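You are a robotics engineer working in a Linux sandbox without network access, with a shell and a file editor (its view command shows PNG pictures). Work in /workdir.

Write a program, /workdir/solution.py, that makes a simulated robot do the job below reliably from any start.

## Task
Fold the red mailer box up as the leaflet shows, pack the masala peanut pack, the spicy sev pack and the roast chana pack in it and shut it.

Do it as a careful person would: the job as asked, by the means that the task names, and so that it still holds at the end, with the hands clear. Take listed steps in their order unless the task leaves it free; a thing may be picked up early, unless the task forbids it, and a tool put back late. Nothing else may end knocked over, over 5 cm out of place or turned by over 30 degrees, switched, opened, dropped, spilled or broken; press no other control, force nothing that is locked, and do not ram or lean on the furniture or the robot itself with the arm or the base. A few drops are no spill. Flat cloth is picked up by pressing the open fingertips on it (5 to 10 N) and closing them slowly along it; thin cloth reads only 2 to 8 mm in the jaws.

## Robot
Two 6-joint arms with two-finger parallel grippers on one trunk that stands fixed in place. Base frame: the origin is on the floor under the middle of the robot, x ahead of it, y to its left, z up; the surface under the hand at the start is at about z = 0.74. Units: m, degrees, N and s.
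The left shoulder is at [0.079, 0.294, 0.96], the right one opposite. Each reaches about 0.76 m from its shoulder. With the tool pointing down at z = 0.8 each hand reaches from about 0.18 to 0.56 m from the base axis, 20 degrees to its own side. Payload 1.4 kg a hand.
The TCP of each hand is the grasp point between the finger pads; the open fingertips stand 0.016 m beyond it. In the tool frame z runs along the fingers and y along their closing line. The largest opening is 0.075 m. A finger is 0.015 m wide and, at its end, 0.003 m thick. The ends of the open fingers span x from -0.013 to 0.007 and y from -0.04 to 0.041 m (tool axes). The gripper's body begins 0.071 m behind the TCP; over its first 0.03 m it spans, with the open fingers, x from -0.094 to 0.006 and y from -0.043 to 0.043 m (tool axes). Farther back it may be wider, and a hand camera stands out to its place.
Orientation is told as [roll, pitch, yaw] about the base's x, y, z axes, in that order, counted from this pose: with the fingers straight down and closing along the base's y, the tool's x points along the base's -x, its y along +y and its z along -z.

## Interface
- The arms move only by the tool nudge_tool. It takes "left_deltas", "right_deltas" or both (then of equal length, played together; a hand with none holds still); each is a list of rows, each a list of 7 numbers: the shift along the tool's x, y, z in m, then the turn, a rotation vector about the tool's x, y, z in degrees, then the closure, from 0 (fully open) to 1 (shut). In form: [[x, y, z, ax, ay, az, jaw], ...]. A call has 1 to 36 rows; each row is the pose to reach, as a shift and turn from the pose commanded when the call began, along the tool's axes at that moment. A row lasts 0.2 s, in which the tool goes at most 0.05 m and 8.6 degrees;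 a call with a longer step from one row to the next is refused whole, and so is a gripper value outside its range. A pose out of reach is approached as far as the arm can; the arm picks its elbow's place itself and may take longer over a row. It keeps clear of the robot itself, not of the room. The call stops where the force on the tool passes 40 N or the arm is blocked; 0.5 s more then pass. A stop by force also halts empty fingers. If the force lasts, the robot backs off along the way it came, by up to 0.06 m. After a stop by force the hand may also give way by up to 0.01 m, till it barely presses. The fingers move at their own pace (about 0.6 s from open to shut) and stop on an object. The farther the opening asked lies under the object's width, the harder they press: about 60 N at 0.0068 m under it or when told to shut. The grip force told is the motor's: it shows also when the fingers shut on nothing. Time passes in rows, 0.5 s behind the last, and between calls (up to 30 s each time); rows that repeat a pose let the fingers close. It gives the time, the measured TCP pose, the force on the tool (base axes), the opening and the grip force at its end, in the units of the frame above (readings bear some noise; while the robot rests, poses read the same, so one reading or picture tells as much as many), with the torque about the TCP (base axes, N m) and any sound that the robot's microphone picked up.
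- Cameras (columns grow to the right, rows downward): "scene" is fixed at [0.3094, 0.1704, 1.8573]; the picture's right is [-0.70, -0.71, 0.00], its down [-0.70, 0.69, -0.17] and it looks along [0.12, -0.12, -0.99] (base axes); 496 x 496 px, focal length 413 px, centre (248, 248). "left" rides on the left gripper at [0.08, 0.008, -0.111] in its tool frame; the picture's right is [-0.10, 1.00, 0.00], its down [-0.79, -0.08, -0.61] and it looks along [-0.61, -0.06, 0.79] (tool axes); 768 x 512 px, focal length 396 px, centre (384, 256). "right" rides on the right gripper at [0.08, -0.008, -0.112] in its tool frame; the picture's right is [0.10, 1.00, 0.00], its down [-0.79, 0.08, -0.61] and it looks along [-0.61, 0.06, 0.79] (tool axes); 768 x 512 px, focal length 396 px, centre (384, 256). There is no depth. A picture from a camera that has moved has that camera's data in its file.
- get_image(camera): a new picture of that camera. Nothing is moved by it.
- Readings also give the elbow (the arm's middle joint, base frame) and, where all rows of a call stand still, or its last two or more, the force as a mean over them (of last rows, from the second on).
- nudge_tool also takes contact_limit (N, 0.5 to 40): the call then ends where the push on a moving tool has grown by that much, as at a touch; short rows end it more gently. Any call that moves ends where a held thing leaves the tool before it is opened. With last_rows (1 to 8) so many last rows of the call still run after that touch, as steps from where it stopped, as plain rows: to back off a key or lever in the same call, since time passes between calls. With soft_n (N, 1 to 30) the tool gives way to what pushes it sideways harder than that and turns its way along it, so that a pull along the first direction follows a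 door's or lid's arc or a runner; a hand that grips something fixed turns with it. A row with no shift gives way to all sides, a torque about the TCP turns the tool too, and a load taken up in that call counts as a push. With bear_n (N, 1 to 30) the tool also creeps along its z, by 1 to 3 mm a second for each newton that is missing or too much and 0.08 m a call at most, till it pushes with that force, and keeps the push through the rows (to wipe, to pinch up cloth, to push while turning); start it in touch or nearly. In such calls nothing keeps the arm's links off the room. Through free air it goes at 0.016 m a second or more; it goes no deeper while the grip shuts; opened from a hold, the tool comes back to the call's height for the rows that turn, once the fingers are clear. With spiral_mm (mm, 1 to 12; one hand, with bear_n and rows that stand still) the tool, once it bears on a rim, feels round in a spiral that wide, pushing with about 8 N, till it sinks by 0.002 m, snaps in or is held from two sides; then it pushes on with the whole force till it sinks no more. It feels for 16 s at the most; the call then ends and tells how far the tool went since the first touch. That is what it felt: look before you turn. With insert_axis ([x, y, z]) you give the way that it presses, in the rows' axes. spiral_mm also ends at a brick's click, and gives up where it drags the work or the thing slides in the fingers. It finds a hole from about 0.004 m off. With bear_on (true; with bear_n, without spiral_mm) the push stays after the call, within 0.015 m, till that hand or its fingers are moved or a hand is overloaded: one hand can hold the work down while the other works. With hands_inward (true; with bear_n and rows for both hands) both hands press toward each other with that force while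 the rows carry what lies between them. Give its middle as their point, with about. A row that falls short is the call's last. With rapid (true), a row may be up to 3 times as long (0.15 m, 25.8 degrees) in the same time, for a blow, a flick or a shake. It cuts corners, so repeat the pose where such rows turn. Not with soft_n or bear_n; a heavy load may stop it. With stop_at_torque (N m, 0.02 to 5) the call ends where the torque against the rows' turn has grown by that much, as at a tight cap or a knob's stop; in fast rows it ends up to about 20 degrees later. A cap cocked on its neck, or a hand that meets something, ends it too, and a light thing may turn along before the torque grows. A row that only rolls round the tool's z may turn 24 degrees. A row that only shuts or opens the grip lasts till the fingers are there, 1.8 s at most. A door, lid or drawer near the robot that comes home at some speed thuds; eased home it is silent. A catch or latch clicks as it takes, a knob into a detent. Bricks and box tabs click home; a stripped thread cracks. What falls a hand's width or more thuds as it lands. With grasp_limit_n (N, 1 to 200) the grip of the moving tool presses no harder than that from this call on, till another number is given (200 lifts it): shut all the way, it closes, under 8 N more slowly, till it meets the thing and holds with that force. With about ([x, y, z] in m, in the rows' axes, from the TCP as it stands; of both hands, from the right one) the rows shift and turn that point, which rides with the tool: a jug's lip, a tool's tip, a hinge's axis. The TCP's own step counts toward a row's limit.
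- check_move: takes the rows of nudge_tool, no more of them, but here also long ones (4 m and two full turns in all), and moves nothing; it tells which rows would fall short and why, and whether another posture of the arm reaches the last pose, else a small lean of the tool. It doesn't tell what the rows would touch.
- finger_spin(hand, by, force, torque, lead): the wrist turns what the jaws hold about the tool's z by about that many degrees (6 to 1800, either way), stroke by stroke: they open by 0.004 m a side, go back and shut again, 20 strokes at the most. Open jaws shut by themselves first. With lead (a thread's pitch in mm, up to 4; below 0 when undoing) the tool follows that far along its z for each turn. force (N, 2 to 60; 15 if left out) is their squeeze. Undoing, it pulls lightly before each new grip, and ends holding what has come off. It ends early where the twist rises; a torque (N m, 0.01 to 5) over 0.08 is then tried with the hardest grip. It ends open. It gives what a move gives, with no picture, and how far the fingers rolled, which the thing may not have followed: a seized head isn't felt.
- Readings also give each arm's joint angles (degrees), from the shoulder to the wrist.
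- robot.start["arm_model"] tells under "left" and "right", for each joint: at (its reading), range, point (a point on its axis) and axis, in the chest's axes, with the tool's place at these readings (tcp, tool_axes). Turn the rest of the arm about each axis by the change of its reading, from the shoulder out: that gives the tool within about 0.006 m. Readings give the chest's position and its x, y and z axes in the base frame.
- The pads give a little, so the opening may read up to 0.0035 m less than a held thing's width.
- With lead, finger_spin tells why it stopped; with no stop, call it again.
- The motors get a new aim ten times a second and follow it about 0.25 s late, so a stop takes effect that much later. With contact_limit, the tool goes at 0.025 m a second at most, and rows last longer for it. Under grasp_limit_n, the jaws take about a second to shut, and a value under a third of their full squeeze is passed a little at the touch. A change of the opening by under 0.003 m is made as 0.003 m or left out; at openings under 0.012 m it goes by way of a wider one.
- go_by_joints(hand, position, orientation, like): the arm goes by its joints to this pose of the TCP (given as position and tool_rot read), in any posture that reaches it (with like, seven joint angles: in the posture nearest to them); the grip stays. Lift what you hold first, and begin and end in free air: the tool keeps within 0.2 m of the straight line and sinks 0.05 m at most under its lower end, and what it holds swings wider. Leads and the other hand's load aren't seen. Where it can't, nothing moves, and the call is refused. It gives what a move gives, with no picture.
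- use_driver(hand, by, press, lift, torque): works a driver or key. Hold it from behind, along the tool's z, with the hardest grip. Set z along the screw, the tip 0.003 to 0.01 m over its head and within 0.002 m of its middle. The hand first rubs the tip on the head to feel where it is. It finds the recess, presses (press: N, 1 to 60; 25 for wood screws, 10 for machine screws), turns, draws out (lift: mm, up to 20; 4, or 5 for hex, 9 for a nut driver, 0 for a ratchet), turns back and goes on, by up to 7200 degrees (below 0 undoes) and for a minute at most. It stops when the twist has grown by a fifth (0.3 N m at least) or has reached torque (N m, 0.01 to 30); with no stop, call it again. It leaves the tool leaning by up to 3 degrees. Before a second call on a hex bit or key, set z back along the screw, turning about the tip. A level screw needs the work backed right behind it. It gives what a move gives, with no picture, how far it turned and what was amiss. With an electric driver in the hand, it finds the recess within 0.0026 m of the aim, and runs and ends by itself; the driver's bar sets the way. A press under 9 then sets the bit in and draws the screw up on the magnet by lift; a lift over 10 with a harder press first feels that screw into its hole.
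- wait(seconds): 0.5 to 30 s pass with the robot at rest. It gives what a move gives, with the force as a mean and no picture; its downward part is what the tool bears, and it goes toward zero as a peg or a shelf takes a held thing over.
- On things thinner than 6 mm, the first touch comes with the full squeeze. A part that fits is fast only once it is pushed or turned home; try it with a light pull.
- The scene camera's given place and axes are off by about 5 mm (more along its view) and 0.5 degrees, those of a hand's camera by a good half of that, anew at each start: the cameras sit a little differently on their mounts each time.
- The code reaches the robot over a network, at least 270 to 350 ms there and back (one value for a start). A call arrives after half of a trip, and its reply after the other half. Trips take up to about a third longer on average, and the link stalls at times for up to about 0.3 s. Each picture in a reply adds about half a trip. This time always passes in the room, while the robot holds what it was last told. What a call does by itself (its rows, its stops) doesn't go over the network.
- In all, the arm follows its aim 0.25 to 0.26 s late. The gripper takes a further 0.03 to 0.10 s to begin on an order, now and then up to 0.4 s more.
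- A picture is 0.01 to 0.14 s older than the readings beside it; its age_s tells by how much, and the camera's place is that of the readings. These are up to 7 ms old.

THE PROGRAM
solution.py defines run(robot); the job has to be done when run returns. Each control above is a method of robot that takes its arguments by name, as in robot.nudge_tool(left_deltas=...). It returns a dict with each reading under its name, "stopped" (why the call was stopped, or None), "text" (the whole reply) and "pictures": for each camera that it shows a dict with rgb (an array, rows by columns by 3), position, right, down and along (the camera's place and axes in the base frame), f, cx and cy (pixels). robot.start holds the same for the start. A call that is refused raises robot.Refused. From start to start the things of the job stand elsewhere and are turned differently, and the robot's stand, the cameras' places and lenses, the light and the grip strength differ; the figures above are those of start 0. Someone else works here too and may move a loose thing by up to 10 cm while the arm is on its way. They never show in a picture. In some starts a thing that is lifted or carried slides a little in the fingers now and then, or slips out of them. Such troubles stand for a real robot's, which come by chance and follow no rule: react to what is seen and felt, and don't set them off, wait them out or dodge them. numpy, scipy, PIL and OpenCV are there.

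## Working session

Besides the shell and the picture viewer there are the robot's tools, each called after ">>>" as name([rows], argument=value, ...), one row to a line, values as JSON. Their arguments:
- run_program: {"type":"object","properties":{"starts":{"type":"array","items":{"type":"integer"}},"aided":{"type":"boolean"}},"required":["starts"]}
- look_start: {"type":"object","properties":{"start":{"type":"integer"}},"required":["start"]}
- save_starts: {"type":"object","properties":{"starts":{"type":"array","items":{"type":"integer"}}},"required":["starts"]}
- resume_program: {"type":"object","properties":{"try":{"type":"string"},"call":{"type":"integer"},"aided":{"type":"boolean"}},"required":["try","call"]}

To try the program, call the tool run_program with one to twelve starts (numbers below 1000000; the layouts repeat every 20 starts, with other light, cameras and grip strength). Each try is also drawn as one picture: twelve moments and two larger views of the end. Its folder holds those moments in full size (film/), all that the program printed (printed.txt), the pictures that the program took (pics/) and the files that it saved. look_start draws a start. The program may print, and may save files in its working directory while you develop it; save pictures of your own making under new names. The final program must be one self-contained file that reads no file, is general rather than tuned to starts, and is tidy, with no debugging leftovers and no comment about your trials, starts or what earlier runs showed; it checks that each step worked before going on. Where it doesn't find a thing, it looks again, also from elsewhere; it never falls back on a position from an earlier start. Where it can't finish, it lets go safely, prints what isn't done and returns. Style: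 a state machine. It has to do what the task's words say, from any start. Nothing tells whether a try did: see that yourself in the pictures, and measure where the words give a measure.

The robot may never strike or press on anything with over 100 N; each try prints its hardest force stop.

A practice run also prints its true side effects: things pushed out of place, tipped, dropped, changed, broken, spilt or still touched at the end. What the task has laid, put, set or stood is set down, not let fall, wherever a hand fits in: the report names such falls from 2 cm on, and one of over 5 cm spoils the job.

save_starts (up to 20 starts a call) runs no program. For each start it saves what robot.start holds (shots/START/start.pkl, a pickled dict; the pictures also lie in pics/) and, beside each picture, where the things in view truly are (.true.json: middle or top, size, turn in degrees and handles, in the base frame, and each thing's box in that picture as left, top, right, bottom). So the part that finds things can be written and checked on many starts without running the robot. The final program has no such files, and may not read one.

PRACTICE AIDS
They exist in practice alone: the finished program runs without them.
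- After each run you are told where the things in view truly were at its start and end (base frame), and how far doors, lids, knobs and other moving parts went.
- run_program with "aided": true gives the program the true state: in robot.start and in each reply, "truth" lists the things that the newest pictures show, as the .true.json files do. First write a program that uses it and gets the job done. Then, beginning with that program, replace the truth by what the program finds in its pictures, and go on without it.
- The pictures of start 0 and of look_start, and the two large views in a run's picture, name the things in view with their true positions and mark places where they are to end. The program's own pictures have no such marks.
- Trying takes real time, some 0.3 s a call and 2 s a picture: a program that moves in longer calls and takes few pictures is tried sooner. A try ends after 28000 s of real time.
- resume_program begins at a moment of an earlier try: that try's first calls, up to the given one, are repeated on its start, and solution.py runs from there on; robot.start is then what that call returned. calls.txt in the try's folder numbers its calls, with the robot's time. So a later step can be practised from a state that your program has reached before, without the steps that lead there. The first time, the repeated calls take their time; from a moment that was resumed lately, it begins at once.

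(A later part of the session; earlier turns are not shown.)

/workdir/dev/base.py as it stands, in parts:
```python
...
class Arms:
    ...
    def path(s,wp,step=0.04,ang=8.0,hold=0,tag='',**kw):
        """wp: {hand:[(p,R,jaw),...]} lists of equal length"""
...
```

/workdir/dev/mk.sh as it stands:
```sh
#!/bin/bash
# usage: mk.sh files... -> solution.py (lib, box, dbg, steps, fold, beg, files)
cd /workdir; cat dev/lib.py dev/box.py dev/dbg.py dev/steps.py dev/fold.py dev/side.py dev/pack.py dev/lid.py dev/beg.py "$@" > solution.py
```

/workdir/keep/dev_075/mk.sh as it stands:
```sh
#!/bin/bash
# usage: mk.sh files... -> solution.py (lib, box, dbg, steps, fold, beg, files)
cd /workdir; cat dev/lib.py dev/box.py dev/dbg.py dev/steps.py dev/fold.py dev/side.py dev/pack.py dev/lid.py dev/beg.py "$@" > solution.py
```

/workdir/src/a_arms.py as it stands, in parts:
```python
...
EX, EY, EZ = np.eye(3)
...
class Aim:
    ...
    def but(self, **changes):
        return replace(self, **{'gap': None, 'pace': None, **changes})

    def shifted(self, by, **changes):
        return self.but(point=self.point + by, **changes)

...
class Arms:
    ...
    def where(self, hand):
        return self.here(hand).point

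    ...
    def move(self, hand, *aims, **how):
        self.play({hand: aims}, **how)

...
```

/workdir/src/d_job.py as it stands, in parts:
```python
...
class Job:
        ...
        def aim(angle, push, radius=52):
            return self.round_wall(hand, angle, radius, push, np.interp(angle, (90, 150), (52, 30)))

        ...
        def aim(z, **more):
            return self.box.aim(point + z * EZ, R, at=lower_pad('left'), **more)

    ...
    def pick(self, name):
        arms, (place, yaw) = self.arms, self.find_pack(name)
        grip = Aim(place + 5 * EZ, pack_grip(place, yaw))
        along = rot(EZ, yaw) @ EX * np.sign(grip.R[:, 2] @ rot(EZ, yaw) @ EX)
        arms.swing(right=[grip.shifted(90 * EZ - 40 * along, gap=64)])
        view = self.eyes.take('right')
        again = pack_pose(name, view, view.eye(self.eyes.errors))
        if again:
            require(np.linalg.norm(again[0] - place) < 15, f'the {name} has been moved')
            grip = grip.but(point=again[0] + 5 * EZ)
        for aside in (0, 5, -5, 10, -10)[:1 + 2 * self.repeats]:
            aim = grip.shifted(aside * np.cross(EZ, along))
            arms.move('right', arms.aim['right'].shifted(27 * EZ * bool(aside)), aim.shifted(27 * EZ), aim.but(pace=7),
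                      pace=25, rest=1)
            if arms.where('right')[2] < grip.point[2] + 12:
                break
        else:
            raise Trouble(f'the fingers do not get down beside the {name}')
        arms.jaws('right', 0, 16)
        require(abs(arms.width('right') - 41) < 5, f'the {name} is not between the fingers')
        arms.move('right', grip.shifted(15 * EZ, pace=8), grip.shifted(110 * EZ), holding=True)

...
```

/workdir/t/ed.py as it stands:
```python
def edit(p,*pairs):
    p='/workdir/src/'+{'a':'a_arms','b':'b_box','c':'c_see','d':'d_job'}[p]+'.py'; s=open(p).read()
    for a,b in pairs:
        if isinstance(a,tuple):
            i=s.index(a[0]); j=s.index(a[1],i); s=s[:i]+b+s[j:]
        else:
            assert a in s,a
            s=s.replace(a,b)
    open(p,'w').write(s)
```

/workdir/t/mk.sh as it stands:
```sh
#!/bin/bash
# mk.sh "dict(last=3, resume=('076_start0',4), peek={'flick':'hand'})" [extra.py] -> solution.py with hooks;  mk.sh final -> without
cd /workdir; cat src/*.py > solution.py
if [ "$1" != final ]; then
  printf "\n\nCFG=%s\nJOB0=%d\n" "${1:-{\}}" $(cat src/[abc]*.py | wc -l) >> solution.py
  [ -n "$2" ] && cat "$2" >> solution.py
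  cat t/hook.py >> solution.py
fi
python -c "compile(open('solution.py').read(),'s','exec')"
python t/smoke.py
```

```bash
cd /workdir && cat src/a_arms.py
```

```text
"""Fold the red mailer box up, pack the three snack packs in it and shut it.

Lengths are in mm, angles in degrees and forces in N; only the calls to the robot use metres.
The box frame has its origin under the middle of the base, X towards the lid and Y to the left.
"""
import re
from collections import Counter, namedtuple
from dataclasses import dataclass, replace

import cv2
import numpy as np
from scipy.ndimage import map_coordinates
from scipy.optimize import least_squares
from scipy.spatial.distance import cdist
from scipy.spatial.transform import Rotation


class Trouble(Exception):
    """A step did not go as planned."""


# ------------------------------------------------------------------------------------ geometry

def vec(*values):
    return np.array(values, float)


def unit(v):
    return v / np.linalg.norm(v)


def sind(angle):
    return np.sin(np.radians(angle))


def cosd(angle):
    return np.cos(np.radians(angle))


def heading(v):
    return np.degrees(np.arctan2(v[1], v[0]))


def turn(v):
    """The rotation matrix of a rotation vector."""
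    angle = np.linalg.norm(v)
    if angle < 1e-9:
        return np.eye(3)
    K = np.array([[0, -v[2], v[1]], [v[2], 0, -v[0]], [-v[1], v[0], 0]]) / angle
    return np.eye(3) + sind(angle) * K + (1 - cosd(angle)) * K @ K


def rot(axis, angle):
    return turn(unit(axis) * angle)


def turn_of(R):
    return Rotation.from_matrix(R).as_rotvec(degrees=True)


EX, EY, EZ = np.eye(3)
TABLE = 740.0


# ---------------------------------------------------------------------------------------- arms

HANDS = ('left', 'right')
SIDE = {'left': 1, 'right': -1}
OPEN = 75.0
MOST_ROWS = 36
TIP = vec(0, 0, 16)
DOWN = np.diag([-1.0, 1, -1])
JOINT_LOW = vec(-148, -88, 2, -88, 2, -118)
JOINT_HIGH = vec(173, 118, 175, 88, 178, 118)
JOINT_STIFFNESS = vec(80, 80, 80, 10, 10, 10) * 1000  # N mm per radian


def tool(azimuth, slope, roll=0):
    """Fingers towards the azimuth, sloping down; without roll they close level, camera behind."""
    return rot(EZ, azimuth) @ rot(EY, slope - 90) @ DOWN @ rot(EZ, roll)


def foot(hand):
    """Where the arm's first axis passes the shoulder."""
    return vec(60, 300 * SIDE[hand], 960)


def forward(hand, q):
    """The TCP, the tool's axes, and a point and the axis of each joint."""
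    s = SIDE[hand]
    out = vec(cosd(q[0]), -s * sind(q[0]), 0)
    across = vec(-out[1], out[0], 0)

    def link(angle):
        return sind(angle) * out + cosd(angle) * EZ

    shoulder = foot(hand) + 20 * out
    elbow = shoulder + 264 * link(q[1])
    bend = elbow + 245 * link(q[1] + q[2]) + 60 * link(q[1] + q[2] - 90)
    pitch = q[1] + q[2] + q[3]
    wrist, up = bend + 74 * link(pitch), link(pitch - 90)
    z = rot(s * up, q[4] - 90) @ link(pitch)
    x = rot(-s * z, q[5]) @ -up
    points = np.array([foot(hand), shoulder, elbow, bend, wrist, wrist])
    axes = np.array([-s * EZ, across, across, across, s * up, -s * z])
    return wrist + 166 * z + 44 * x, np.c_[x, np.cross(z, x), z], points, axes


def inverse(hand, tcp, R):
    """The joint angles for a pose of the tool; one that is too far gives a stretched arm."""
    s, z = SIDE[hand], R[:, 2]
    wrist = tcp + R @ vec(-44, 0, -166) - foot(hand)
    out = unit(wrist * (1, 1, 0))
    pitch = np.arctan2(-z[2], z @ out)
    r, h = wrist @ out - 20 - 74 * np.cos(pitch), wrist[2] + 74 * np.sin(pitch)
    upper, fore, span = 264, np.hypot(245, 60), np.hypot(r, h)
    first = np.arctan2(h, r) + np.arccos(np.clip(
        (upper ** 2 + span ** 2 - fore ** 2) / (2 * upper * span), -1, 1))
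    second = np.arctan2(h - upper * np.sin(first), r - upper * np.cos(first)) - np.arctan2(60, 245)
    unrolled = -(np.sin(pitch) * out + np.cos(pitch) * EZ)
    return np.degrees([
        -s * np.arctan2(out[1], out[0]), np.pi / 2 - first, first - second, pitch + second,
        np.pi / 2 + s * np.arcsin(np.clip(z @ np.cross(EZ, out), -1, 1)),
        -s * np.arctan2(np.cross(unrolled, R[:, 0]) @ z, unrolled @ R[:, 0])])


def read_pose(reading, hand):
    R = Rotation.from_euler('xyz', reading[hand + '_tool_rot'], degrees=True).as_matrix() @ DOWN
    return vec(*reading[hand + '_position']) * 1000, R


def read_joints(reading, hand):
    return np.delete(reading[hand + '_joint angles'], 2)


def true_pose(reading, hand, offset):
    """The pose of the tool, given how far each joint is from its reading."""
    q, (p, R) = read_joints(reading, hand), read_pose(reading, hand)
    (p0, R0), (p1, R1) = forward(hand, q)[:2], forward(hand, q + offset)[:2]
    return p + p1 - p0, R1 @ R0.T @ R


@dataclass
class Aim:
    """Where the point `at` of the tool is to be, how the tool is turned, and what it pushes with.

    gap is the opening of the jaws (None keeps it) and pace the longest row on the way there.
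    """
    point: np.ndarray
    R: np.ndarray
    at: np.ndarray = (0, 0, 16)
    push: np.ndarray = (0, 0, 0)
    gap: float = None
    pace: float = None

    def __post_init__(self):
        self.point, self.at, self.push = vec(*self.point), vec(*self.at), vec(*self.push)

    @property
    def tcp(self):
        return self.point - self.R @ self.at

    def but(self, **changes):
        return replace(self, **{'gap': None, 'pace': None, **changes})

    def shifted(self, by, **changes):
        return self.but(point=self.point + by, **changes)

    def turned(self, pivot, R, **changes):
        return self.but(point=pivot + R @ (self.point - pivot), R=R @ self.R, **changes)


def leeway(hand, aim):
    """How many degrees the aim leaves to a joint's limit or to a nearly stretched elbow."""
    q = inverse(hand, aim.tcp, aim.R)
    return min((q - JOINT_LOW).min(), (JOINT_HIGH - q).min(), q[2] - 25)


def between(first, last, count):
    """Rows in even steps from one place, turn and opening to another."""
    (p0, R0, gap0), (p, R, gap) = first, last
    return [(p0 + (p - p0) * k, R0 @ turn(turn_of(R0.T @ R) * k), gap0 + (gap - gap0) * k)
            for k in np.arange(1, count + 1) / count]


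class Arms:
    """Moves the two soft arms by aims in true room coordinates."""

    def __init__(self, robot):
        self.robot, self.reading = robot, robot.start
        self.offset = {hand: np.zeros(6) for hand in HANDS}
        self.sent = {hand: read_pose(self.reading, hand) for hand in HANDS}
        self.gap = {hand: min(OPEN, self.width(hand)) for hand in HANDS}
        self.aim = {hand: Aim(*self.sent[hand], at=(0, 0, 0)) for hand in HANDS}
        self.unsure, self.clicks = set(HANDS), 0

    def width(self, hand):
        return self.reading[hand + '_grip_width'] * 1000

    def here(self, hand, **changes):
        """The hand's last aim, moved to where the hand has got to and without a push."""
        p, R = true_pose(self.reading, hand, self.offset[hand])
        return self.aim[hand].but(**{'point': p + R @ self.aim[hand].at, 'push': (0, 0, 0), **changes})

    def where(self, hand):
        return self.here(hand).point

    def joints(self, hand, aim):
        """Joint angles for an aim; at a joint's limit the tool leans so as to keep to the point."""
        low, high = JOINT_LOW + self.offset[hand], JOINT_HIGH + self.offset[hand]
        low[2] = 20
        q = inverse(hand, aim.tcp, aim.R)
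        if np.all((low < q) & (q < high)):
            return q

        def miss(q):
            p, R = forward(hand, q)[:2]
            return np.r_[p + R @ aim.at - aim.point, 0.5 * turn_of(R @ aim.R.T)]

        best = least_squares(miss, np.clip(q, low + 1, high - 1), bounds=(low, high), xtol=1e-4)
        if np.linalg.norm(best.fun[3:]) > 0.5 * 20:
            raise Trouble(f'the {hand} hand cannot reach {aim.point.round()}')
        return best.x

    def command(self, hand, aim):
        """The pose to ask for, so that the joints give way to the aim under its push."""
        q = self.joints(hand, aim)
        _, _, points, axes = forward(hand, q)
        give = np.degrees(np.cross(axes, aim.point - points) @ aim.push / JOINT_STIFFNESS)
        return forward(hand, np.clip(q + give - self.offset[hand], JOINT_LOW, JOINT_HIGH))[:2]

    def rows(self, hand, aims, pace, bend):
        """The poses and openings, row by row, that lead through the aims."""
        rows = [(*self.sent[hand], self.gap[hand])]
        for aim in aims:
            (p0, R0, gap), (p, R) = rows[-1], self.command(hand, aim)
            count = max(1, np.linalg.norm(p - p0) / (aim.pace or pace), np.linalg.norm(turn_of(R0.T @ R)) / bend)
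            rows += between(rows[-1], (p, R, gap if aim.gap is None else aim.gap), int(np.ceil(count)))
        return rows[1:]

    def play(self, paths, pace=40, bend=8, rest=0, **options):
        """Take the hands through their aims side by side."""
        rows = {hand: self.rows(hand, aims, pace, bend) for hand, aims in paths.items()}
        self.aim.update({hand: aims[-1] for hand, aims in paths.items()})
        count = max(map(len, rows.values())) + rest
        self.send({hand: path + path[-1:] * (count - len(path)) for hand, path in rows.items()}, **options)

    def nudge(self, rows, **options):
        """Make one call of the rows, and return why it was stopped, if it was."""
        deltas = {}
        for hand, path in rows.items():
            p0, R0 = self.sent[hand]
            deltas[hand + '_deltas'] = [
                np.r_[R0.T @ (p - p0) / 1000, turn_of(R0.T @ R), np.clip(1 - gap / OPEN, 0, 1)].tolist()
                for p, R, gap in path]
        try:
            self.reading = self.robot.nudge_tool(**deltas, **options)
        except self.robot.Refused as refusal:
            raise Trouble(f'a move was refused: {refusal}')
        self.clicks += str(self.reading.get('heard')).count('click')
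        return self.reading['stopped'] or '; '.join(
            f'{key}: {text}' for key, text in self.reading.items() if 'reach' in key)

    def send(self, rows, holding=False, **options):
        """Send rows; a stop is trouble, unless card merely slid from between the fingers."""
        while count := min(MOST_ROWS, *map(len, rows.values())):
            stop = self.nudge({hand: path[:count] for hand, path in rows.items()}, **options)
            slid = 'left the tool' in stop and not holding and re.search(r'row (\d+)', stop)
            if slid:
                count, holding = max(1, int(slid[1])), True
            for hand, path in rows.items():
                *self.sent[hand], self.gap[hand] = path[count - 1]
                rows[hand] = path[count:]
            if stop:
                meant, self.sent = self.sent, {hand: read_pose(self.reading, hand) for hand in HANDS}
                self.unsure |= set(HANDS)
                if not slid:
                    raise Trouble(stop)
                for hand in sorted(HANDS, key=rows.__contains__):
                    self.resume(hand, meant[hand])

    def resume(self, hand, pose):
        """A stop takes the push off both hands; give one its command back."""
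        count = 3 + int(np.linalg.norm(pose[0] - self.sent[hand][0]) / 12)
        self.send({hand: between((*self.sent[hand], self.gap[hand]), (*pose, self.gap[hand]), count)}, holding=True)

    def move(self, hand, *aims, **how):
        self.play({hand: aims}, **how)

    def jaws(self, hand, gap, force=200):
        """Open or shut the fingers where they are, and wait for them."""
        self.send({hand: [(*self.sent[hand], gap)]}, grasp_limit_n=force)

    def settle(self, hand):
        """Command the pose that the hand has, so that later shifts count from a known pose."""
        p, R = read_pose(self.reading, hand)
        angles = Rotation.from_matrix(R @ DOWN).as_euler('xyz', degrees=True)
        try:
            self.reading = self.robot.go_by_joints(
                hand=hand, position=(p / 1000).tolist(), orientation=angles.tolist(),
                like=list(self.reading[hand + '_joint angles']))
        except self.robot.Refused:
            return
        self.sent[hand] = p, R
        self.unsure.discard(hand)

    def swing(self, **goals):
        """Move through free air, along straight lines in the joints."""
        paths = {}
        for hand, aims in goals.items():
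            if hand in self.unsure:
                self.settle(hand)
            q0, paths[hand] = inverse(hand, *self.sent[hand]) + self.offset[hand], []
            for aim in aims:
                q, (p0, R0) = self.joints(hand, aim), forward(hand, q0)[:2]
                n = int(np.ceil(max(1, np.linalg.norm(aim.tcp - p0) / 38, np.abs(q - q0).max() / 10,
                                    np.linalg.norm(turn_of(R0.T @ aim.R)) / 7.4)))
                paths[hand] += [Aim(*forward(hand, q0 + (q - q0) * k / n)[:2], (0, 0, 0), gap=aim.gap)
                                for k in range(1, n)] + [aim]
                q0 = q
        self.play(paths, pace=49, bend=8.5)
```

```bash
cd /workdir && python - <<'E'
import sys; sys.path.insert(0,'t')
from ed import edit
edit('d',("""            arms.move('right', arms.aim['right'].shifted(27 * EZ * bool(aside)), aim.shifted(27 * EZ), aim.but(pace=7),
                      pace=25, rest=1)
            if arms.where('right')[2] < grip.point[2] + 12:
                break
""","""            arms.move('right', aim.shifted(27 * EZ), aim.but(pace=7), pace=25, rest=1)
            if arms.where('right')[2] < grip.point[2] + 12:
                break
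            arms.move('right', aim.shifted(27 * EZ), pace=25)
"""))
E
t/mk.sh "dict()"
```

```text
smoke ok
```

>>> run_program(starts=[44,48,54,56,58,59,60,61,62,63], aided=true)

```text
start 44: the program ran to its end; ended at 851 s after 443 calls; force stops 1, the hardest at 40 N; side effects: none; picture: runs/116_start44/film.png
truly, at the start (base frame, m): red mailer box middle [0.435, 0.221, 0.741], turned -56.0 degrees; masala peanut pack middle [0.404, -0.216, 0.757], turned -70.0 degrees; red mailer box inside top [0.438, 0.223, 0.743], turned -56.0 degrees; spicy sev pack middle [0.474, -0.187, 0.757], turned -67.0 degrees; roast chana pack middle [0.544, -0.157, 0.757], turned -64.0 degrees; red mailer box front wall middle [0.361, 0.171, 0.741], turned to 0.0 degrees (shut 90.0, open 0.0); red mailer box right front ear middle [0.426, 0.077, 0.741], turned to -0.0 degrees (shut 90.0, open 0.0); red mailer box left front ear middle [0.298, 0.267, 0.741], turned to -0.0 degrees (shut 90.0, open 0.0); red mailer box right outer wall middle [0.505, 0.117, 0.741], turned to -0.0 degrees (shut 90.0, open 0.0); red mailer box left outer wall middle [0.364, 0.326, 0.741], turned to -0.0 degrees (shut 90.0, open 0.0); red mailer box right wall top middle [0.525, 0.087, 0.741], turned to 0.0 degrees (shut 90.0, open 0.0); red mailer box back wall middle [0.508, 0.271, 0.741], turned to -0.0 degrees (shut 90.0, open 0.0); red mailer box left wall top middle [0.344, 0.355, 0.741], turned to 0.0 degrees (shut 90.0, open 0.0); red mailer box right back ear middle [0.572, 0.175, 0.741], turned to 0.0 degrees (shut 90.0, open 0.0); red mailer box right inner wall middle [0.545, 0.058, 0.741], turned to 0.0 degrees (shut 90.0, open 0.0); red mailer box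 left back ear middle [0.443, 0.365, 0.741], turned to 0.0 degrees (shut 90.0, open 0.0)
truly, at the end (base frame, m): red mailer box middle [0.426, 0.075, 0.741], turned -63.0 degrees; masala peanut pack middle [0.406, 0.125, 0.752], turned -157.0 degrees; red mailer box inside top [0.43, 0.077, 0.743], turned -63.0 degrees; spicy sev pack middle [0.452, 0.028, 0.752], turned -152.0 degrees; roast chana pack middle [0.544, -0.157, 0.757], turned -64.0 degrees; pack tray middle [0.474, -0.187, 0.747], turned -67.0 degrees; red mailer box right lid wing middle [0.523, 0.035, 0.866], turned to 94.7 degrees (shut 90.0, open 0.0); red mailer box right wall top middle [0.467, -0.005, 0.807], turned to 80.3 degrees (shut 90.0, open 0.0); red mailer box right outer wall middle [0.469, -0.008, 0.774], turned to 89.7 degrees (shut 90.0, open 0.0); red mailer box right inner wall middle [0.466, -0.002, 0.776], turned to 99.0 degrees (shut 90.0, open 0.0); red mailer box lid middle [0.504, 0.115, 0.852], turned to -34.1 degrees (shut 90.0, open 0.0); red mailer box tuck flap middle [0.517, 0.122, 0.922], turned to 66.2 degrees (shut 90.0, open 0.0); red mailer box back wall middle [0.476, 0.101, 0.774], turned to 89.9 degrees (shut 90.0, open 0.0); red mailer box front wall middle [0.376, 0.05, 0.774], turned to 90.3 degrees (shut 90.0, open 0.0); red mailer box left lid wing middle [0.449, 0.178, 0.866], turned to 93.4 degrees (shut 90.0, open 0.0); mailer leaflet middle [0.84, 0.139, 0.873], turned -101.0 degrees
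truly, parts that move: red mailer box front wall turns from 90 (shut) to 0 (open) degrees: 0 at the start, 0 to 149.3 on the way, 90.3 at the end; red mailer box right front ear turns from 90 (shut) to 0 (open) degrees: -0 at the start, -35.4 to 162.5 on the way, 89.5 at the end; red mailer box left front ear turns from 90 (shut) to 0 (open) degrees: -0 at the start, -35.4 to 165.4 on the way, 89.5 at the end; red mailer box right outer wall turns from 90 (shut) to 0 (open) degrees: -0 at the start, -0 to 90.4 on the way, 89.7 at the end; red mailer box left outer wall turns from 90 (shut) to 0 (open) degrees: -0 at the start, -0 to 90.3 on the way, 89.7 at the end; red mailer box right wall top turns from 90 (shut) to 0 (open) degrees: 0 at the start, 0 to 98.6 on the way, 80.3 at the end; red mailer box back wall turns from 90 (shut) to 0 (open) degrees: -0 at the start, -0 to 157.4 on the way, 89.9 at the end; red mailer box left wall top turns from 90 (shut) to 0 (open) degrees: 0 at the start, 0 to 90.5 on the way, 79.8 at the end
Trouble while trying to pack the roast chana pack: the roast chana pack has been moved
Trouble while trying to back off: stopped in row 6 (right hand): the force on the tool passed its limit at 40 N (the readings are from after the stop); the commanded pose is now the measured one
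Trouble while trying to back off: the right hand cannot reach [ 631. -229.  920.]
Trouble while trying to back off: the right hand cannot reach [ 630. -229.  916.]
Trouble while trying to back off: the left hand cannot reach [ 349.  518. 1115.]
Trouble while trying to back off: the left hand cannot reach [ 349.  518. 1115.]
Not done: pack the roast chana pack, shut the lid

start 48: the program ran to its end; ended at 952 s after 485 calls; force stops 0; side effects: none; picture: runs/116_start48/film.png
truly, at the start (base frame, m): red mailer box middle [0.362, 0.205, 0.741], turned -72.0 degrees; masala peanut pack middle [0.357, -0.185, 0.757], turned -97.0 degrees; red mailer box inside top [0.366, 0.207, 0.743], turned -72.0 degrees; spicy sev pack middle [0.433, -0.19, 0.757], turned -94.0 degrees; roast chana pack middle [0.509, -0.195, 0.757], turned -91.0 degrees; red mailer box front wall middle [0.277, 0.178, 0.741], turned to 0.0 degrees (shut 90.0, open 0.0); red mailer box right front ear middle [0.314, 0.069, 0.741], turned to -0.0 degrees (shut 90.0, open 0.0); red mailer box right outer wall middle [0.401, 0.086, 0.741], turned to -0.0 degrees (shut 90.0, open 0.0); red mailer box right wall top middle [0.412, 0.052, 0.741], turned to 0.0 degrees (shut 90.0, open 0.0); red mailer box right inner wall middle [0.423, 0.018, 0.741], turned to 0.0 degrees (shut 90.0, open 0.0); red mailer box left front ear middle [0.243, 0.287, 0.741], turned to -0.0 degrees (shut 90.0, open 0.0); red mailer box back wall middle [0.446, 0.233, 0.741], turned to -0.0 degrees (shut 90.0, open 0.0); red mailer box right back ear middle [0.481, 0.124, 0.741], turned to 0.0 degrees (shut 90.0, open 0.0); pack tray middle [0.433, -0.19, 0.747], turned -94.0 degrees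; red mailer box left outer wall middle [0.322, 0.325, 0.741], turned to -0.0 degrees (shut 90.0, open 0.0); red mailer box left wall top middle [0.311, 0.359, 0.741], turned to 0.0 degrees (shut 90.0, open 0.0)
truly, at the end (base frame, m): red mailer box middle [0.421, 0.072, 0.741], turned -66.0 degrees; pack tray middle [0.433, -0.19, 0.747], turned -94.0 degrees; red mailer box right wall top middle [0.458, -0.01, 0.807], turned to 85.3 degrees (shut 90.0, open 0.0); red mailer box right outer wall middle [0.46, -0.013, 0.774], turned to 89.6 degrees (shut 90.0, open 0.0); red mailer box right inner wall middle [0.457, -0.007, 0.775], turned to 94.0 degrees (shut 90.0, open 0.0); red mailer box right lid wing middle [0.456, -0.002, 0.78], turned to 91.5 degrees (shut 90.0, open 0.0); red mailer box front wall middle [0.369, 0.048, 0.774], turned to 89.3 degrees (shut 90.0, open 0.0); red mailer box tuck flap middle [0.372, 0.049, 0.773], turned to 88.4 degrees (shut 90.0, open 0.0); red mailer box left wall top middle [0.384, 0.154, 0.807], turned to 79.8 degrees (shut 90.0, open 0.0); red mailer box lid middle [0.421, 0.072, 0.804], turned to 91.3 degrees (shut 90.0, open 0.0); red mailer box left outer wall middle [0.382, 0.157, 0.774], turned to 89.7 degrees (shut 90.0, open 0.0); red mailer box left inner wall middle [0.385, 0.15, 0.776], turned to 99.5 degrees (shut 90.0, open 0.0); red mailer box back wall middle [0.472, 0.095, 0.774], turned to 91.1 degrees (shut 90.0, open 0.0)
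truly, parts that move: red mailer box front wall turns from 90 (shut) to 0 (open) degrees: 0 at the start, -0.2 to 150.1 on the way, 89.3 at the end; red mailer box right front ear turns from 90 (shut) to 0 (open) degrees: -0 at the start, -38.4 to 163.6 on the way, 89.5 at the end; red mailer box right outer wall turns from 90 (shut) to 0 (open) degrees: -0 at the start, -0 to 90.4 on the way, 89.6 at the end; red mailer box right wall top turns from 90 (shut) to 0 (open) degrees: 0 at the start, 0 to 99.5 on the way, 85.3 at the end; red mailer box right inner wall turns from 90 (shut) to 0 (open) degrees: 0 at the start, 0 to 111.2 on the way, 94 at the end; red mailer box left front ear turns from 90 (shut) to 0 (open) degrees: -0 at the start, -38.4 to 164.8 on the way, 89.5 at the end; red mailer box back wall turns from 90 (shut) to 0 (open) degrees: -0 at the start, -0 to 157.8 on the way, 91.1 at the end; red mailer box right back ear turns from 90 (shut) to 0 (open) degrees: 0 at the start, -68.1 to 172 on the way, 89.5 at the end
The box is folded, packed and shut.

start 54: the program ran to its end; ended at 1020 s after 526 calls; force stops 0; side effects: none; picture: runs/116_start54/film.png
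truly, at the start (base frame, m): red mailer box middle [0.382, 0.169, 0.741], turned -104.0 degrees; masala peanut pack middle [0.342, -0.178, 0.757], turned -101.0 degrees; red mailer box inside top [0.386, 0.168, 0.743], turned -104.0 degrees; spicy sev pack middle [0.417, -0.188, 0.757], turned -98.0 degrees; roast chana pack middle [0.493, -0.198, 0.757], turned -95.0 degrees; red mailer box front wall middle [0.296, 0.191, 0.741], turned to 0.0 degrees (shut 90.0, open 0.0); red mailer box back wall middle [0.469, 0.148, 0.741], turned to -0.0 degrees (shut 90.0, open 0.0); red mailer box right outer wall middle [0.352, 0.047, 0.741], turned to -0.0 degrees (shut 90.0, open 0.0); red mailer box left outer wall middle [0.413, 0.292, 0.741], turned to -0.0 degrees (shut 90.0, open 0.0); red mailer box right front ear middle [0.269, 0.079, 0.741], turned to -0.0 degrees (shut 90.0, open 0.0); red mailer box left front ear middle [0.325, 0.302, 0.741], turned to -0.0 degrees (shut 90.0, open 0.0); red mailer box right back ear middle [0.439, 0.037, 0.741], turned to 0.0 degrees (shut 90.0, open 0.0); red mailer box right inner wall middle [0.335, -0.022, 0.741], turned to 0.0 degrees (shut 90.0, open 0.0); red mailer box left back ear middle [0.495, 0.26, 0.741], turned to 0.0 degrees (shut 90.0, open 0.0); red mailer box right wall top middle [0.343, 0.012, 0.741], turned to 0.0 degrees (shut 90.0, open 0.0); red mailer box left wall top middle [0.421, 0.326, 0.741], turned to 0.0 degrees (shut 90.0, open 0.0)
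truly, at the end (base frame, m): red mailer box middle [0.425, 0.067, 0.741], turned -66.0 degrees; pack tray middle [0.417, -0.188, 0.747], turned -98.0 degrees; red mailer box right wall top middle [0.461, -0.015, 0.807], turned to 84.9 degrees (shut 90.0, open 0.0); red mailer box right outer wall middle [0.462, -0.018, 0.774], turned to 89.6 degrees (shut 90.0, open 0.0); red mailer box right inner wall middle [0.46, -0.012, 0.775], turned to 94.5 degrees (shut 90.0, open 0.0); red mailer box right lid wing middle [0.458, -0.006, 0.78], turned to 94.2 degrees (shut 90.0, open 0.0); red mailer box left wall top middle [0.388, 0.15, 0.807], turned to 80.8 degrees (shut 90.0, open 0.0); red mailer box front wall middle [0.373, 0.044, 0.774], turned to 89.2 degrees (shut 90.0, open 0.0); red mailer box tuck flap middle [0.375, 0.046, 0.773], turned to 88.4 degrees (shut 90.0, open 0.0); red mailer box left outer wall middle [0.387, 0.153, 0.774], turned to 89.6 degrees (shut 90.0, open 0.0); red mailer box left inner wall middle [0.39, 0.146, 0.776], turned to 98.5 degrees (shut 90.0, open 0.0); red mailer box lid middle [0.425, 0.067, 0.804], turned to 91.2 degrees (shut 90.0, open 0.0); red mailer box back wall middle [0.476, 0.09, 0.774], turned to 91.2 degrees (shut 90.0, open 0.0)
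truly, parts that move: red mailer box front wall turns from 90 (shut) to 0 (open) degrees: 0 at the start, 0 to 160.8 on the way, 89.2 at the end; red mailer box back wall turns from 90 (shut) to 0 (open) degrees: -0 at the start, -0 to 160.9 on the way, 91.2 at the end; red mailer box right outer wall turns from 90 (shut) to 0 (open) degrees: -0 at the start, -0 to 90.4 on the way, 89.6 at the end; red mailer box left outer wall turns from 90 (shut) to 0 (open) degrees: -0 at the start, -0 to 90.4 on the way, 89.6 at the end; red mailer box right front ear turns from 90 (shut) to 0 (open) degrees: -0 at the start, -76.3 to 164.4 on the way, 89.5 at the end; red mailer box left front ear turns from 90 (shut) to 0 (open) degrees: -0 at the start, -76.3 to 159.2 on the way, 89.5 at the end; red mailer box right back ear turns from 90 (shut) to 0 (open) degrees: 0 at the start, -77.1 to 170.6 on the way, 89.5 at the end; red mailer box right inner wall turns from 90 (shut) to 0 (open) degrees: 0 at the start, 0 to 110.3 on the way, 94.5 at the end
The box is folded, packed and shut.

start 56: the program ran to its end; ended at 1018 s after 522 calls; force stops 0; side effects: none; picture: runs/116_start56/film.png
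truly, at the start (base frame, m): red mailer box middle [0.371, 0.199, 0.741], turned -117.0 degrees; masala peanut pack middle [0.368, -0.134, 0.757], turned -118.0 degrees; red mailer box inside top [0.375, 0.197, 0.743], turned -117.0 degrees; spicy sev pack middle [0.437, -0.166, 0.757], turned -115.0 degrees; roast chana pack middle [0.506, -0.198, 0.757], turned -112.0 degrees; red mailer box front wall middle [0.292, 0.239, 0.741], turned to 0.0 degrees (shut 90.0, open 0.0); red mailer box back wall middle [0.45, 0.158, 0.741], turned to -0.0 degrees (shut 90.0, open 0.0); red mailer box right outer wall middle [0.313, 0.087, 0.741], turned to -0.0 degrees (shut 90.0, open 0.0); red mailer box right front ear middle [0.241, 0.137, 0.741], turned to -0.0 degrees (shut 90.0, open 0.0); red mailer box left outer wall middle [0.429, 0.311, 0.741], turned to -0.0 degrees (shut 90.0, open 0.0); red mailer box left front ear middle [0.346, 0.341, 0.741], turned to -0.0 degrees (shut 90.0, open 0.0); red mailer box right back ear middle [0.396, 0.056, 0.741], turned to 0.0 degrees (shut 90.0, open 0.0); red mailer box right wall top middle [0.297, 0.055, 0.741], turned to 0.0 degrees (shut 90.0, open 0.0); red mailer box left back ear middle [0.502, 0.261, 0.741], turned to 0.0 degrees (shut 90.0, open 0.0); red mailer box left wall top middle [0.446, 0.342, 0.741], turned to 0.0 degrees (shut 90.0, open 0.0); red mailer box right inner wall middle [0.281, 0.023, 0.741], turned to 0.0 degrees (shut 90.0, open 0.0)
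truly, at the end (base frame, m): red mailer box middle [0.414, 0.047, 0.741], turned -68.0 degrees; pack tray middle [0.437, -0.166, 0.747], turned -115.0 degrees; red mailer box right wall top middle [0.447, -0.037, 0.807], turned to 81.3 degrees (shut 90.0, open 0.0); red mailer box right outer wall middle [0.449, -0.04, 0.774], turned to 89.6 degrees (shut 90.0, open 0.0); red mailer box right inner wall middle [0.446, -0.033, 0.776], turned to 98.0 degrees (shut 90.0, open 0.0); red mailer box front wall middle [0.361, 0.026, 0.774], turned to 89.2 degrees (shut 90.0, open 0.0); red mailer box tuck flap middle [0.364, 0.027, 0.773], turned to 88.4 degrees (shut 90.0, open 0.0); red mailer box lid middle [0.414, 0.047, 0.804], turned to 91.2 degrees (shut 90.0, open 0.0); red mailer box left wall top middle [0.381, 0.131, 0.807], turned to 80.9 degrees (shut 90.0, open 0.0); red mailer box left outer wall middle [0.379, 0.134, 0.774], turned to 89.6 degrees (shut 90.0, open 0.0); red mailer box left inner wall middle [0.382, 0.127, 0.776], turned to 98.4 degrees (shut 90.0, open 0.0); red mailer box back wall middle [0.466, 0.068, 0.774], turned to 91.1 degrees (shut 90.0, open 0.0)
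truly, parts that move: red mailer box front wall turns from 90 (shut) to 0 (open) degrees: 0 at the start, 0 to 161 on the way, 89.2 at the end; red mailer box back wall turns from 90 (shut) to 0 (open) degrees: -0 at the start, -0 to 160.5 on the way, 91.1 at the end; red mailer box right outer wall turns from 90 (shut) to 0 (open) degrees: -0 at the start, -0 to 90.4 on the way, 89.6 at the end; red mailer box right front ear turns from 90 (shut) to 0 (open) degrees: -0 at the start, -77.2 to 170.1 on the way, 89.5 at the end; red mailer box left outer wall turns from 90 (shut) to 0 (open) degrees: -0 at the start, -0 to 90.4 on the way, 89.6 at the end; red mailer box left front ear turns from 90 (shut) to 0 (open) degrees: -0 at the start, -77.2 to 157.8 on the way, 89.5 at the end; red mailer box right back ear turns from 90 (shut) to 0 (open) degrees: 0 at the start, -75.7 to 161.9 on the way, 89.5 at the end; red mailer box right wall top turns from 90 (shut) to 0 (open) degrees: 0 at the start, 0 to 98.2 on the way, 81.3 at the end
The box is folded, packed and shut.

start 58: the program ran to its end; ended at 973 s after 490 calls; force stops 0; side effects: none; picture: runs/116_start58/film.png
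truly, at the start (base frame, m): red mailer box middle [0.363, 0.115, 0.741], turned -71.0 degrees; masala peanut pack middle [0.362, -0.19, 0.757], turned -89.0 degrees; red mailer box inside top [0.367, 0.116, 0.743], turned -71.0 degrees; spicy sev pack middle [0.438, -0.185, 0.757], turned -86.0 degrees; roast chana pack middle [0.514, -0.18, 0.757], turned -83.0 degrees; red mailer box front wall middle [0.279, 0.087, 0.741], turned to 0.0 degrees (shut 90.0, open 0.0); red mailer box right front ear middle [0.317, -0.022, 0.741], turned to -0.0 degrees (shut 90.0, open 0.0); red mailer box left front ear middle [0.244, 0.196, 0.741], turned to -0.0 degrees (shut 90.0, open 0.0); red mailer box right outer wall middle [0.404, -0.005, 0.741], turned to -0.0 degrees (shut 90.0, open 0.0); red mailer box back wall middle [0.448, 0.143, 0.741], turned to -0.0 degrees (shut 90.0, open 0.0); red mailer box left outer wall middle [0.323, 0.234, 0.741], turned to -0.0 degrees (shut 90.0, open 0.0); red mailer box right wall top middle [0.415, -0.039, 0.741], turned to 0.0 degrees (shut 90.0, open 0.0); red mailer box left wall top middle [0.312, 0.268, 0.741], turned to 0.0 degrees (shut 90.0, open 0.0); red mailer box right back ear middle [0.483, 0.034, 0.741], turned to 0.0 degrees (shut 90.0, open 0.0); pack tray middle [0.438, -0.185, 0.747], turned -86.0 degrees; red mailer box left back ear middle [0.41, 0.252, 0.741], turned to 0.0 degrees (shut 90.0, open 0.0)
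truly, at the end (base frame, m): red mailer box middle [0.413, 0.07, 0.741], turned -64.0 degrees; pack tray middle [0.438, -0.185, 0.747], turned -86.0 degrees; red mailer box right wall top middle [0.452, -0.012, 0.807], turned to 80.3 degrees (shut 90.0, open 0.0); red mailer box right outer wall middle [0.454, -0.015, 0.774], turned to 89.7 degrees (shut 90.0, open 0.0); red mailer box right inner wall middle [0.451, -0.008, 0.776], turned to 98.9 degrees (shut 90.0, open 0.0); red mailer box front wall middle [0.362, 0.045, 0.774], turned to 89.2 degrees (shut 90.0, open 0.0); red mailer box tuck flap middle [0.364, 0.046, 0.773], turned to 88.4 degrees (shut 90.0, open 0.0); red mailer box left wall top middle [0.373, 0.151, 0.807], turned to 79.8 degrees (shut 90.0, open 0.0); red mailer box lid middle [0.413, 0.07, 0.804], turned to 91.2 degrees (shut 90.0, open 0.0); red mailer box left outer wall middle [0.372, 0.154, 0.774], turned to 89.7 degrees (shut 90.0, open 0.0); red mailer box left inner wall middle [0.375, 0.147, 0.776], turned to 99.5 degrees (shut 90.0, open 0.0); red mailer box left lid wing middle [0.378, 0.143, 0.78], turned to 91.0 degrees (shut 90.0, open 0.0); red mailer box back wall middle [0.463, 0.094, 0.774], turned to 91.2 degrees (shut 90.0, open 0.0)
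truly, parts that move: red mailer box front wall turns from 90 (shut) to 0 (open) degrees: 0 at the start, 0 to 151.9 on the way, 89.2 at the end; red mailer box right front ear turns from 90 (shut) to 0 (open) degrees: -0 at the start, -44.9 to 160.6 on the way, 89.5 at the end; red mailer box left front ear turns from 90 (shut) to 0 (open) degrees: -0 at the start, -44.9 to 167.8 on the way, 89.5 at the end; red mailer box right outer wall turns from 90 (shut) to 0 (open) degrees: -0 at the start, -0 to 90.4 on the way, 89.7 at the end; red mailer box back wall turns from 90 (shut) to 0 (open) degrees: -0 at the start, -0 to 160.2 on the way, 91.2 at the end; red mailer box left outer wall turns from 90 (shut) to 0 (open) degrees: -0 at the start, -0 to 90.3 on the way, 89.7 at the end; red mailer box right wall top turns from 90 (shut) to 0 (open) degrees: 0 at the start, 0 to 98.2 on the way, 80.3 at the end; red mailer box left wall top turns from 90 (shut) to 0 (open) degrees: 0 at the start, -0.1 to 90.3 on the way, 79.8 at the end
The box is folded, packed and shut.

start 59: the program ran to its end; ended at 947 s after 488 calls; force stops 0; side effects: none; picture: runs/116_start59/film.png
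truly, at the start (base frame, m): red mailer box middle [0.428, 0.128, 0.741], turned -90.0 degrees; masala peanut pack middle [0.35, -0.177, 0.757], turned -89.0 degrees; red mailer box inside top [0.432, 0.128, 0.743], turned -90.0 degrees; spicy sev pack middle [0.426, -0.171, 0.757], turned -86.0 degrees; roast chana pack middle [0.502, -0.166, 0.757], turned -83.0 degrees; red mailer box front wall middle [0.339, 0.128, 0.741], turned to 0.0 degrees (shut 90.0, open 0.0); red mailer box right front ear middle [0.34, 0.013, 0.741], turned to -0.0 degrees (shut 90.0, open 0.0); red mailer box left front ear middle [0.341, 0.243, 0.741], turned to -0.0 degrees (shut 90.0, open 0.0); red mailer box right outer wall middle [0.428, 0.002, 0.741], turned to -0.0 degrees (shut 90.0, open 0.0); red mailer box right wall top middle [0.428, -0.034, 0.741], turned to 0.0 degrees (shut 90.0, open 0.0); red mailer box left outer wall middle [0.429, 0.254, 0.741], turned to -0.0 degrees (shut 90.0, open 0.0); red mailer box right inner wall middle [0.427, -0.069, 0.741], turned to 0.0 degrees (shut 90.0, open 0.0); red mailer box left wall top middle [0.429, 0.29, 0.741], turned to 0.0 degrees (shut 90.0, open 0.0); red mailer box back wall middle [0.517, 0.127, 0.741], turned to -0.0 degrees (shut 90.0, open 0.0); red mailer box right back ear middle [0.515, 0.012, 0.741], turned to 0.0 degrees (shut 90.0, open 0.0); red mailer box left inner wall middle [0.429, 0.325, 0.741], turned to 0.0 degrees (shut 90.0, open 0.0)
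truly, at the end (base frame, m): red mailer box middle [0.396, 0.052, 0.741], turned -66.0 degrees; pack tray middle [0.426, -0.172, 0.747], turned -86.0 degrees; red mailer box right wall top middle [0.433, -0.031, 0.807], turned to 87.5 degrees (shut 90.0, open 0.0); red mailer box right outer wall middle [0.434, -0.034, 0.774], turned to 89.6 degrees (shut 90.0, open 0.0); red mailer box right lid wing middle [0.43, -0.022, 0.78], turned to 93.0 degrees (shut 90.0, open 0.0); red mailer box right inner wall middle [0.431, -0.027, 0.775], turned to 91.8 degrees (shut 90.0, open 0.0); red mailer box front wall middle [0.344, 0.028, 0.774], turned to 89.2 degrees (shut 90.0, open 0.0); red mailer box tuck flap middle [0.347, 0.029, 0.773], turned to 88.4 degrees (shut 90.0, open 0.0); red mailer box lid middle [0.396, 0.052, 0.804], turned to 91.2 degrees (shut 90.0, open 0.0); red mailer box left wall top middle [0.359, 0.134, 0.807], turned to 81.9 degrees (shut 90.0, open 0.0); red mailer box left outer wall middle [0.357, 0.137, 0.774], turned to 89.6 degrees (shut 90.0, open 0.0); red mailer box left inner wall middle [0.36, 0.13, 0.775], turned to 97.4 degrees (shut 90.0, open 0.0); red mailer box back wall middle [0.447, 0.074, 0.774], turned to 91.1 degrees (shut 90.0, open 0.0)
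truly, parts that move: red mailer box front wall turns from 90 (shut) to 0 (open) degrees: 0 at the start, 0 to 160.7 on the way, 89.2 at the end; red mailer box right front ear turns from 90 (shut) to 0 (open) degrees: -0 at the start, -75.9 to 168.4 on the way, 89.5 at the end; red mailer box left front ear turns from 90 (shut) to 0 (open) degrees: -0 at the start, -75.9 to 161.8 on the way, 89.5 at the end; red mailer box right outer wall turns from 90 (shut) to 0 (open) degrees: -0 at the start, -0 to 90.4 on the way, 89.6 at the end; red mailer box right wall top turns from 90 (shut) to 0 (open) degrees: 0 at the start, 0 to 98.5 on the way, 87.5 at the end; red mailer box left outer wall turns from 90 (shut) to 0 (open) degrees: -0 at the start, -0 to 90.4 on the way, 89.6 at the end; red mailer box right inner wall turns from 90 (shut) to 0 (open) degrees: 0 at the start, 0 to 112 on the way, 91.8 at the end; red mailer box left wall top turns from 90 (shut) to 0 (open) degrees: 0 at the start, 0 to 97.2 on the way, 81.9 at the end
The box is folded, packed and shut.

start 60: the program ran to its end; ended at 1006 s after 532 calls; force stops 1, the hardest at 40 N; side effects: none; picture: runs/116_start60/film.png
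truly, at the start (base frame, m): red mailer box middle [0.424, 0.196, 0.741], turned -102.0 degrees; masala peanut pack middle [0.352, -0.226, 0.757], turned -77.0 degrees; red mailer box inside top [0.427, 0.195, 0.743], turned -102.0 degrees; spicy sev pack middle [0.426, -0.205, 0.757], turned -74.0 degrees; roast chana pack middle [0.499, -0.184, 0.757], turned -71.0 degrees; red mailer box right front ear middle [0.314, 0.101, 0.741], turned to -0.0 degrees (shut 90.0, open 0.0); red mailer box right outer wall middle [0.398, 0.072, 0.741], turned to -0.0 degrees (shut 90.0, open 0.0); red mailer box front wall middle [0.337, 0.214, 0.741], turned to 0.0 degrees (shut 90.0, open 0.0); red mailer box right wall top middle [0.391, 0.037, 0.741], turned to 0.0 degrees (shut 90.0, open 0.0); red mailer box right inner wall middle [0.384, 0.003, 0.741], turned to 0.0 degrees (shut 90.0, open 0.0); red mailer box right back ear middle [0.486, 0.065, 0.741], turned to 0.0 degrees (shut 90.0, open 0.0); pack tray middle [0.426, -0.205, 0.747], turned -74.0 degrees; red mailer box back wall middle [0.511, 0.178, 0.741], turned to -0.0 degrees (shut 90.0, open 0.0); red mailer box left front ear middle [0.361, 0.326, 0.741], turned to -0.0 degrees (shut 90.0, open 0.0); red mailer box left outer wall middle [0.449, 0.319, 0.741], turned to -0.0 degrees (shut 90.0, open 0.0); red mailer box right lid wing middle [0.575, 0.056, 0.741], turned to 0.0 degrees (shut 90.0, open 0.0)
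truly, at the end (base frame, m): red mailer box middle [0.41, 0.067, 0.741], turned -65.0 degrees; pack tray middle [0.426, -0.205, 0.747], turned -74.0 degrees; red mailer box right wall top middle [0.449, -0.014, 0.807], turned to 81.0 degrees (shut 90.0, open 0.0); red mailer box right outer wall middle [0.45, -0.017, 0.774], turned to 89.6 degrees (shut 90.0, open 0.0); red mailer box right inner wall middle [0.447, -0.011, 0.776], turned to 98.3 degrees (shut 90.0, open 0.0); red mailer box front wall middle [0.359, 0.043, 0.774], turned to 89.3 degrees (shut 90.0, open 0.0); red mailer box tuck flap middle [0.362, 0.044, 0.773], turned to 88.4 degrees (shut 90.0, open 0.0); red mailer box left wall top middle [0.372, 0.149, 0.807], turned to 81.1 degrees (shut 90.0, open 0.0); red mailer box lid middle [0.411, 0.067, 0.804], turned to 91.2 degrees (shut 90.0, open 0.0); red mailer box left outer wall middle [0.37, 0.152, 0.774], turned to 89.6 degrees (shut 90.0, open 0.0); red mailer box left inner wall middle [0.373, 0.145, 0.776], turned to 98.2 degrees (shut 90.0, open 0.0); red mailer box left lid wing middle [0.376, 0.142, 0.78], turned to 90.4 degrees (shut 90.0, open 0.0); red mailer box back wall middle [0.461, 0.091, 0.774], turned to 91.1 degrees (shut 90.0, open 0.0)
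truly, parts that move: red mailer box right front ear turns from 90 (shut) to 0 (open) degrees: -0 at the start, -76.4 to 163.5 on the way, 89.5 at the end; red mailer box right outer wall turns from 90 (shut) to 0 (open) degrees: -0 at the start, -0 to 90.4 on the way, 89.6 at the end; red mailer box front wall turns from 90 (shut) to 0 (open) degrees: 0 at the start, 0 to 160.8 on the way, 89.3 at the end; red mailer box right wall top turns from 90 (shut) to 0 (open) degrees: 0 at the start, 0 to 98.6 on the way, 81 at the end; red mailer box right inner wall turns from 90 (shut) to 0 (open) degrees: 0 at the start, 0 to 108.2 on the way, 98.3 at the end; red mailer box right back ear turns from 90 (shut) to 0 (open) degrees: 0 at the start, -75.7 to 172 on the way, 89.5 at the end; red mailer box back wall turns from 90 (shut) to 0 (open) degrees: -0 at the start, -0 to 160.6 on the way, 91.1 at the end; red mailer box left front ear turns from 90 (shut) to 0 (open) degrees: -0 at the start, -76.4 to 163.1 on the way, 89.5 at the end
Trouble while trying to prop the lid up: stopped in row 10 (right hand): the force on the tool passed its limit at 40 N (the readings are from after the stop); the commanded pose is now the measured one
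Trouble while trying to close the left side: left hand out of reach, approached as far as the arm can: row 3 (row 3: the arm would meet the robot's body; short by 0.004 m and 1.0 degrees)
The box is folded, packed and shut.

start 61: the program ran to its end; ended at 729 s after 391 calls; force stops 0; side effects: none; picture: runs/116_start61/film.png
truly, at the start (base frame, m): red mailer box middle [0.403, 0.152, 0.741], turned -103.0 degrees; masala peanut pack middle [0.361, -0.156, 0.757], turned -99.0 degrees; red mailer box inside top [0.407, 0.151, 0.743], turned -103.0 degrees; spicy sev pack middle [0.436, -0.165, 0.757], turned -96.0 degrees; roast chana pack middle [0.512, -0.173, 0.757], turned -93.0 degrees; red mailer box front wall middle [0.317, 0.171, 0.741], turned to 0.0 degrees (shut 90.0, open 0.0); red mailer box left front ear middle [0.343, 0.283, 0.741], turned to -0.0 degrees (shut 90.0, open 0.0); red mailer box left outer wall middle [0.431, 0.275, 0.741], turned to -0.0 degrees (shut 90.0, open 0.0); red mailer box right front ear middle [0.292, 0.059, 0.741], turned to -0.0 degrees (shut 90.0, open 0.0); red mailer box back wall middle [0.49, 0.132, 0.741], turned to -0.0 degrees (shut 90.0, open 0.0); red mailer box right outer wall middle [0.375, 0.029, 0.741], turned to -0.0 degrees (shut 90.0, open 0.0); red mailer box left wall top middle [0.439, 0.31, 0.741], turned to 0.0 degrees (shut 90.0, open 0.0); red mailer box left back ear middle [0.514, 0.245, 0.741], turned to 0.0 degrees (shut 90.0, open 0.0); red mailer box right wall top middle [0.367, -0.006, 0.741], turned to 0.0 degrees (shut 90.0, open 0.0); red mailer box left inner wall middle [0.447, 0.344, 0.741], turned to 0.0 degrees (shut 90.0, open 0.0); red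 mailer box right back ear middle [0.463, 0.02, 0.741], turned to 0.0 degrees (shut 90.0, open 0.0)
truly, at the end (base frame, m): red mailer box middle [0.368, 0.195, 0.741], turned -79.0 degrees; masala peanut pack middle [0.361, -0.156, 0.757], turned -99.0 degrees; red mailer box inside top [0.372, 0.196, 0.743], turned -79.0 degrees; spicy sev pack middle [0.436, -0.165, 0.757], turned -96.0 degrees; roast chana pack middle [0.512, -0.173, 0.757], turned -93.0 degrees; red mailer box left lid wing middle [0.449, 0.32, 0.844], turned to 1.2 degrees (shut 90.0, open 0.0); red mailer box left wall top middle [0.35, 0.283, 0.807], turned to 77.9 degrees (shut 90.0, open 0.0); pack tray middle [0.436, -0.165, 0.747], turned -96.0 degrees; red mailer box left back ear middle [0.385, 0.29, 0.775], turned to 89.5 degrees (shut 90.0, open 0.0); red mailer box left outer wall middle [0.349, 0.287, 0.774], turned to 89.6 degrees (shut 90.0, open 0.0); red mailer box left inner wall middle [0.351, 0.28, 0.776], turned to 101.4 degrees (shut 90.0, open 0.0); red mailer box tuck flap middle [0.53, 0.228, 0.901], turned to -1.2 degrees (shut 90.0, open 0.0); red mailer box lid middle [0.47, 0.216, 0.844], turned to -39.8 degrees (shut 90.0, open 0.0); red mailer box back wall middle [0.427, 0.207, 0.774], turned to 83.1 degrees (shut 90.0, open 0.0); red mailer box right inner wall middle [0.407, 0.002, 0.742], turned to 0.8 degrees (shut 90.0, open 0.0); red mailer box front wall middle [0.31, 0.183, 0.774], turned to 85.9 degrees (shut 90.0, open 0.0)
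truly, parts that move: red mailer box front wall turns from 90 (shut) to 0 (open) degrees: 0 at the start, -0.2 to 150.5 on the way, 85.9 at the end; red mailer box left front ear turns from 90 (shut) to 0 (open) degrees: -0 at the start, -39.6 to 166.4 on the way, 89.5 at the end; red mailer box left outer wall turns from 90 (shut) to 0 (open) degrees: -0 at the start, -0 to 90.4 on the way, 89.6 at the end; red mailer box right front ear turns from 90 (shut) to 0 (open) degrees: -0 at the start, -39.6 to 0.1 on the way, -17.4 at the end; red mailer box back wall turns from 90 (shut) to 0 (open) degrees: -0 at the start, -0 to 161 on the way, 83.1 at the end; red mailer box right outer wall turns from 90 (shut) to 0 (open) degrees: -0 at the start, -0 to 7.2 on the way, 0 at the end; red mailer box left wall top turns from 90 (shut) to 0 (open) degrees: 0 at the start, -0.1 to 79.1 on the way, 77.9 at the end; red mailer box left back ear turns from 90 (shut) to 0 (open) degrees: 0 at the start, -76.7 to 158.9 on the way, 89.5 at the end
Trouble while trying to close the left side: the left side does not close
Trouble while trying to close the left side: left hand out of reach, approached as far as the arm can: row 3 (row 3: the arm would meet the robot's body; short by 0.005 m and 1.0 degrees)
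Trouble while trying to lock the left side: left hand out of reach, approached as far as the arm can: row 3 (row 3: the arm would meet the robot's body; short by 0.003 m and 1.0 degrees)
Trouble while trying to lock the left side: left hand out of reach, approached as far as the arm can: row 3 (row 3: the arm would meet the robot's body; short by 0.017 m and 3.0 degrees)
Trouble while trying to lock the left side: left hand out of reach, approached as far as the arm can: row 3 (row 3: the arm would meet the robot's body; short by 0.004 m and 1.0 degrees)
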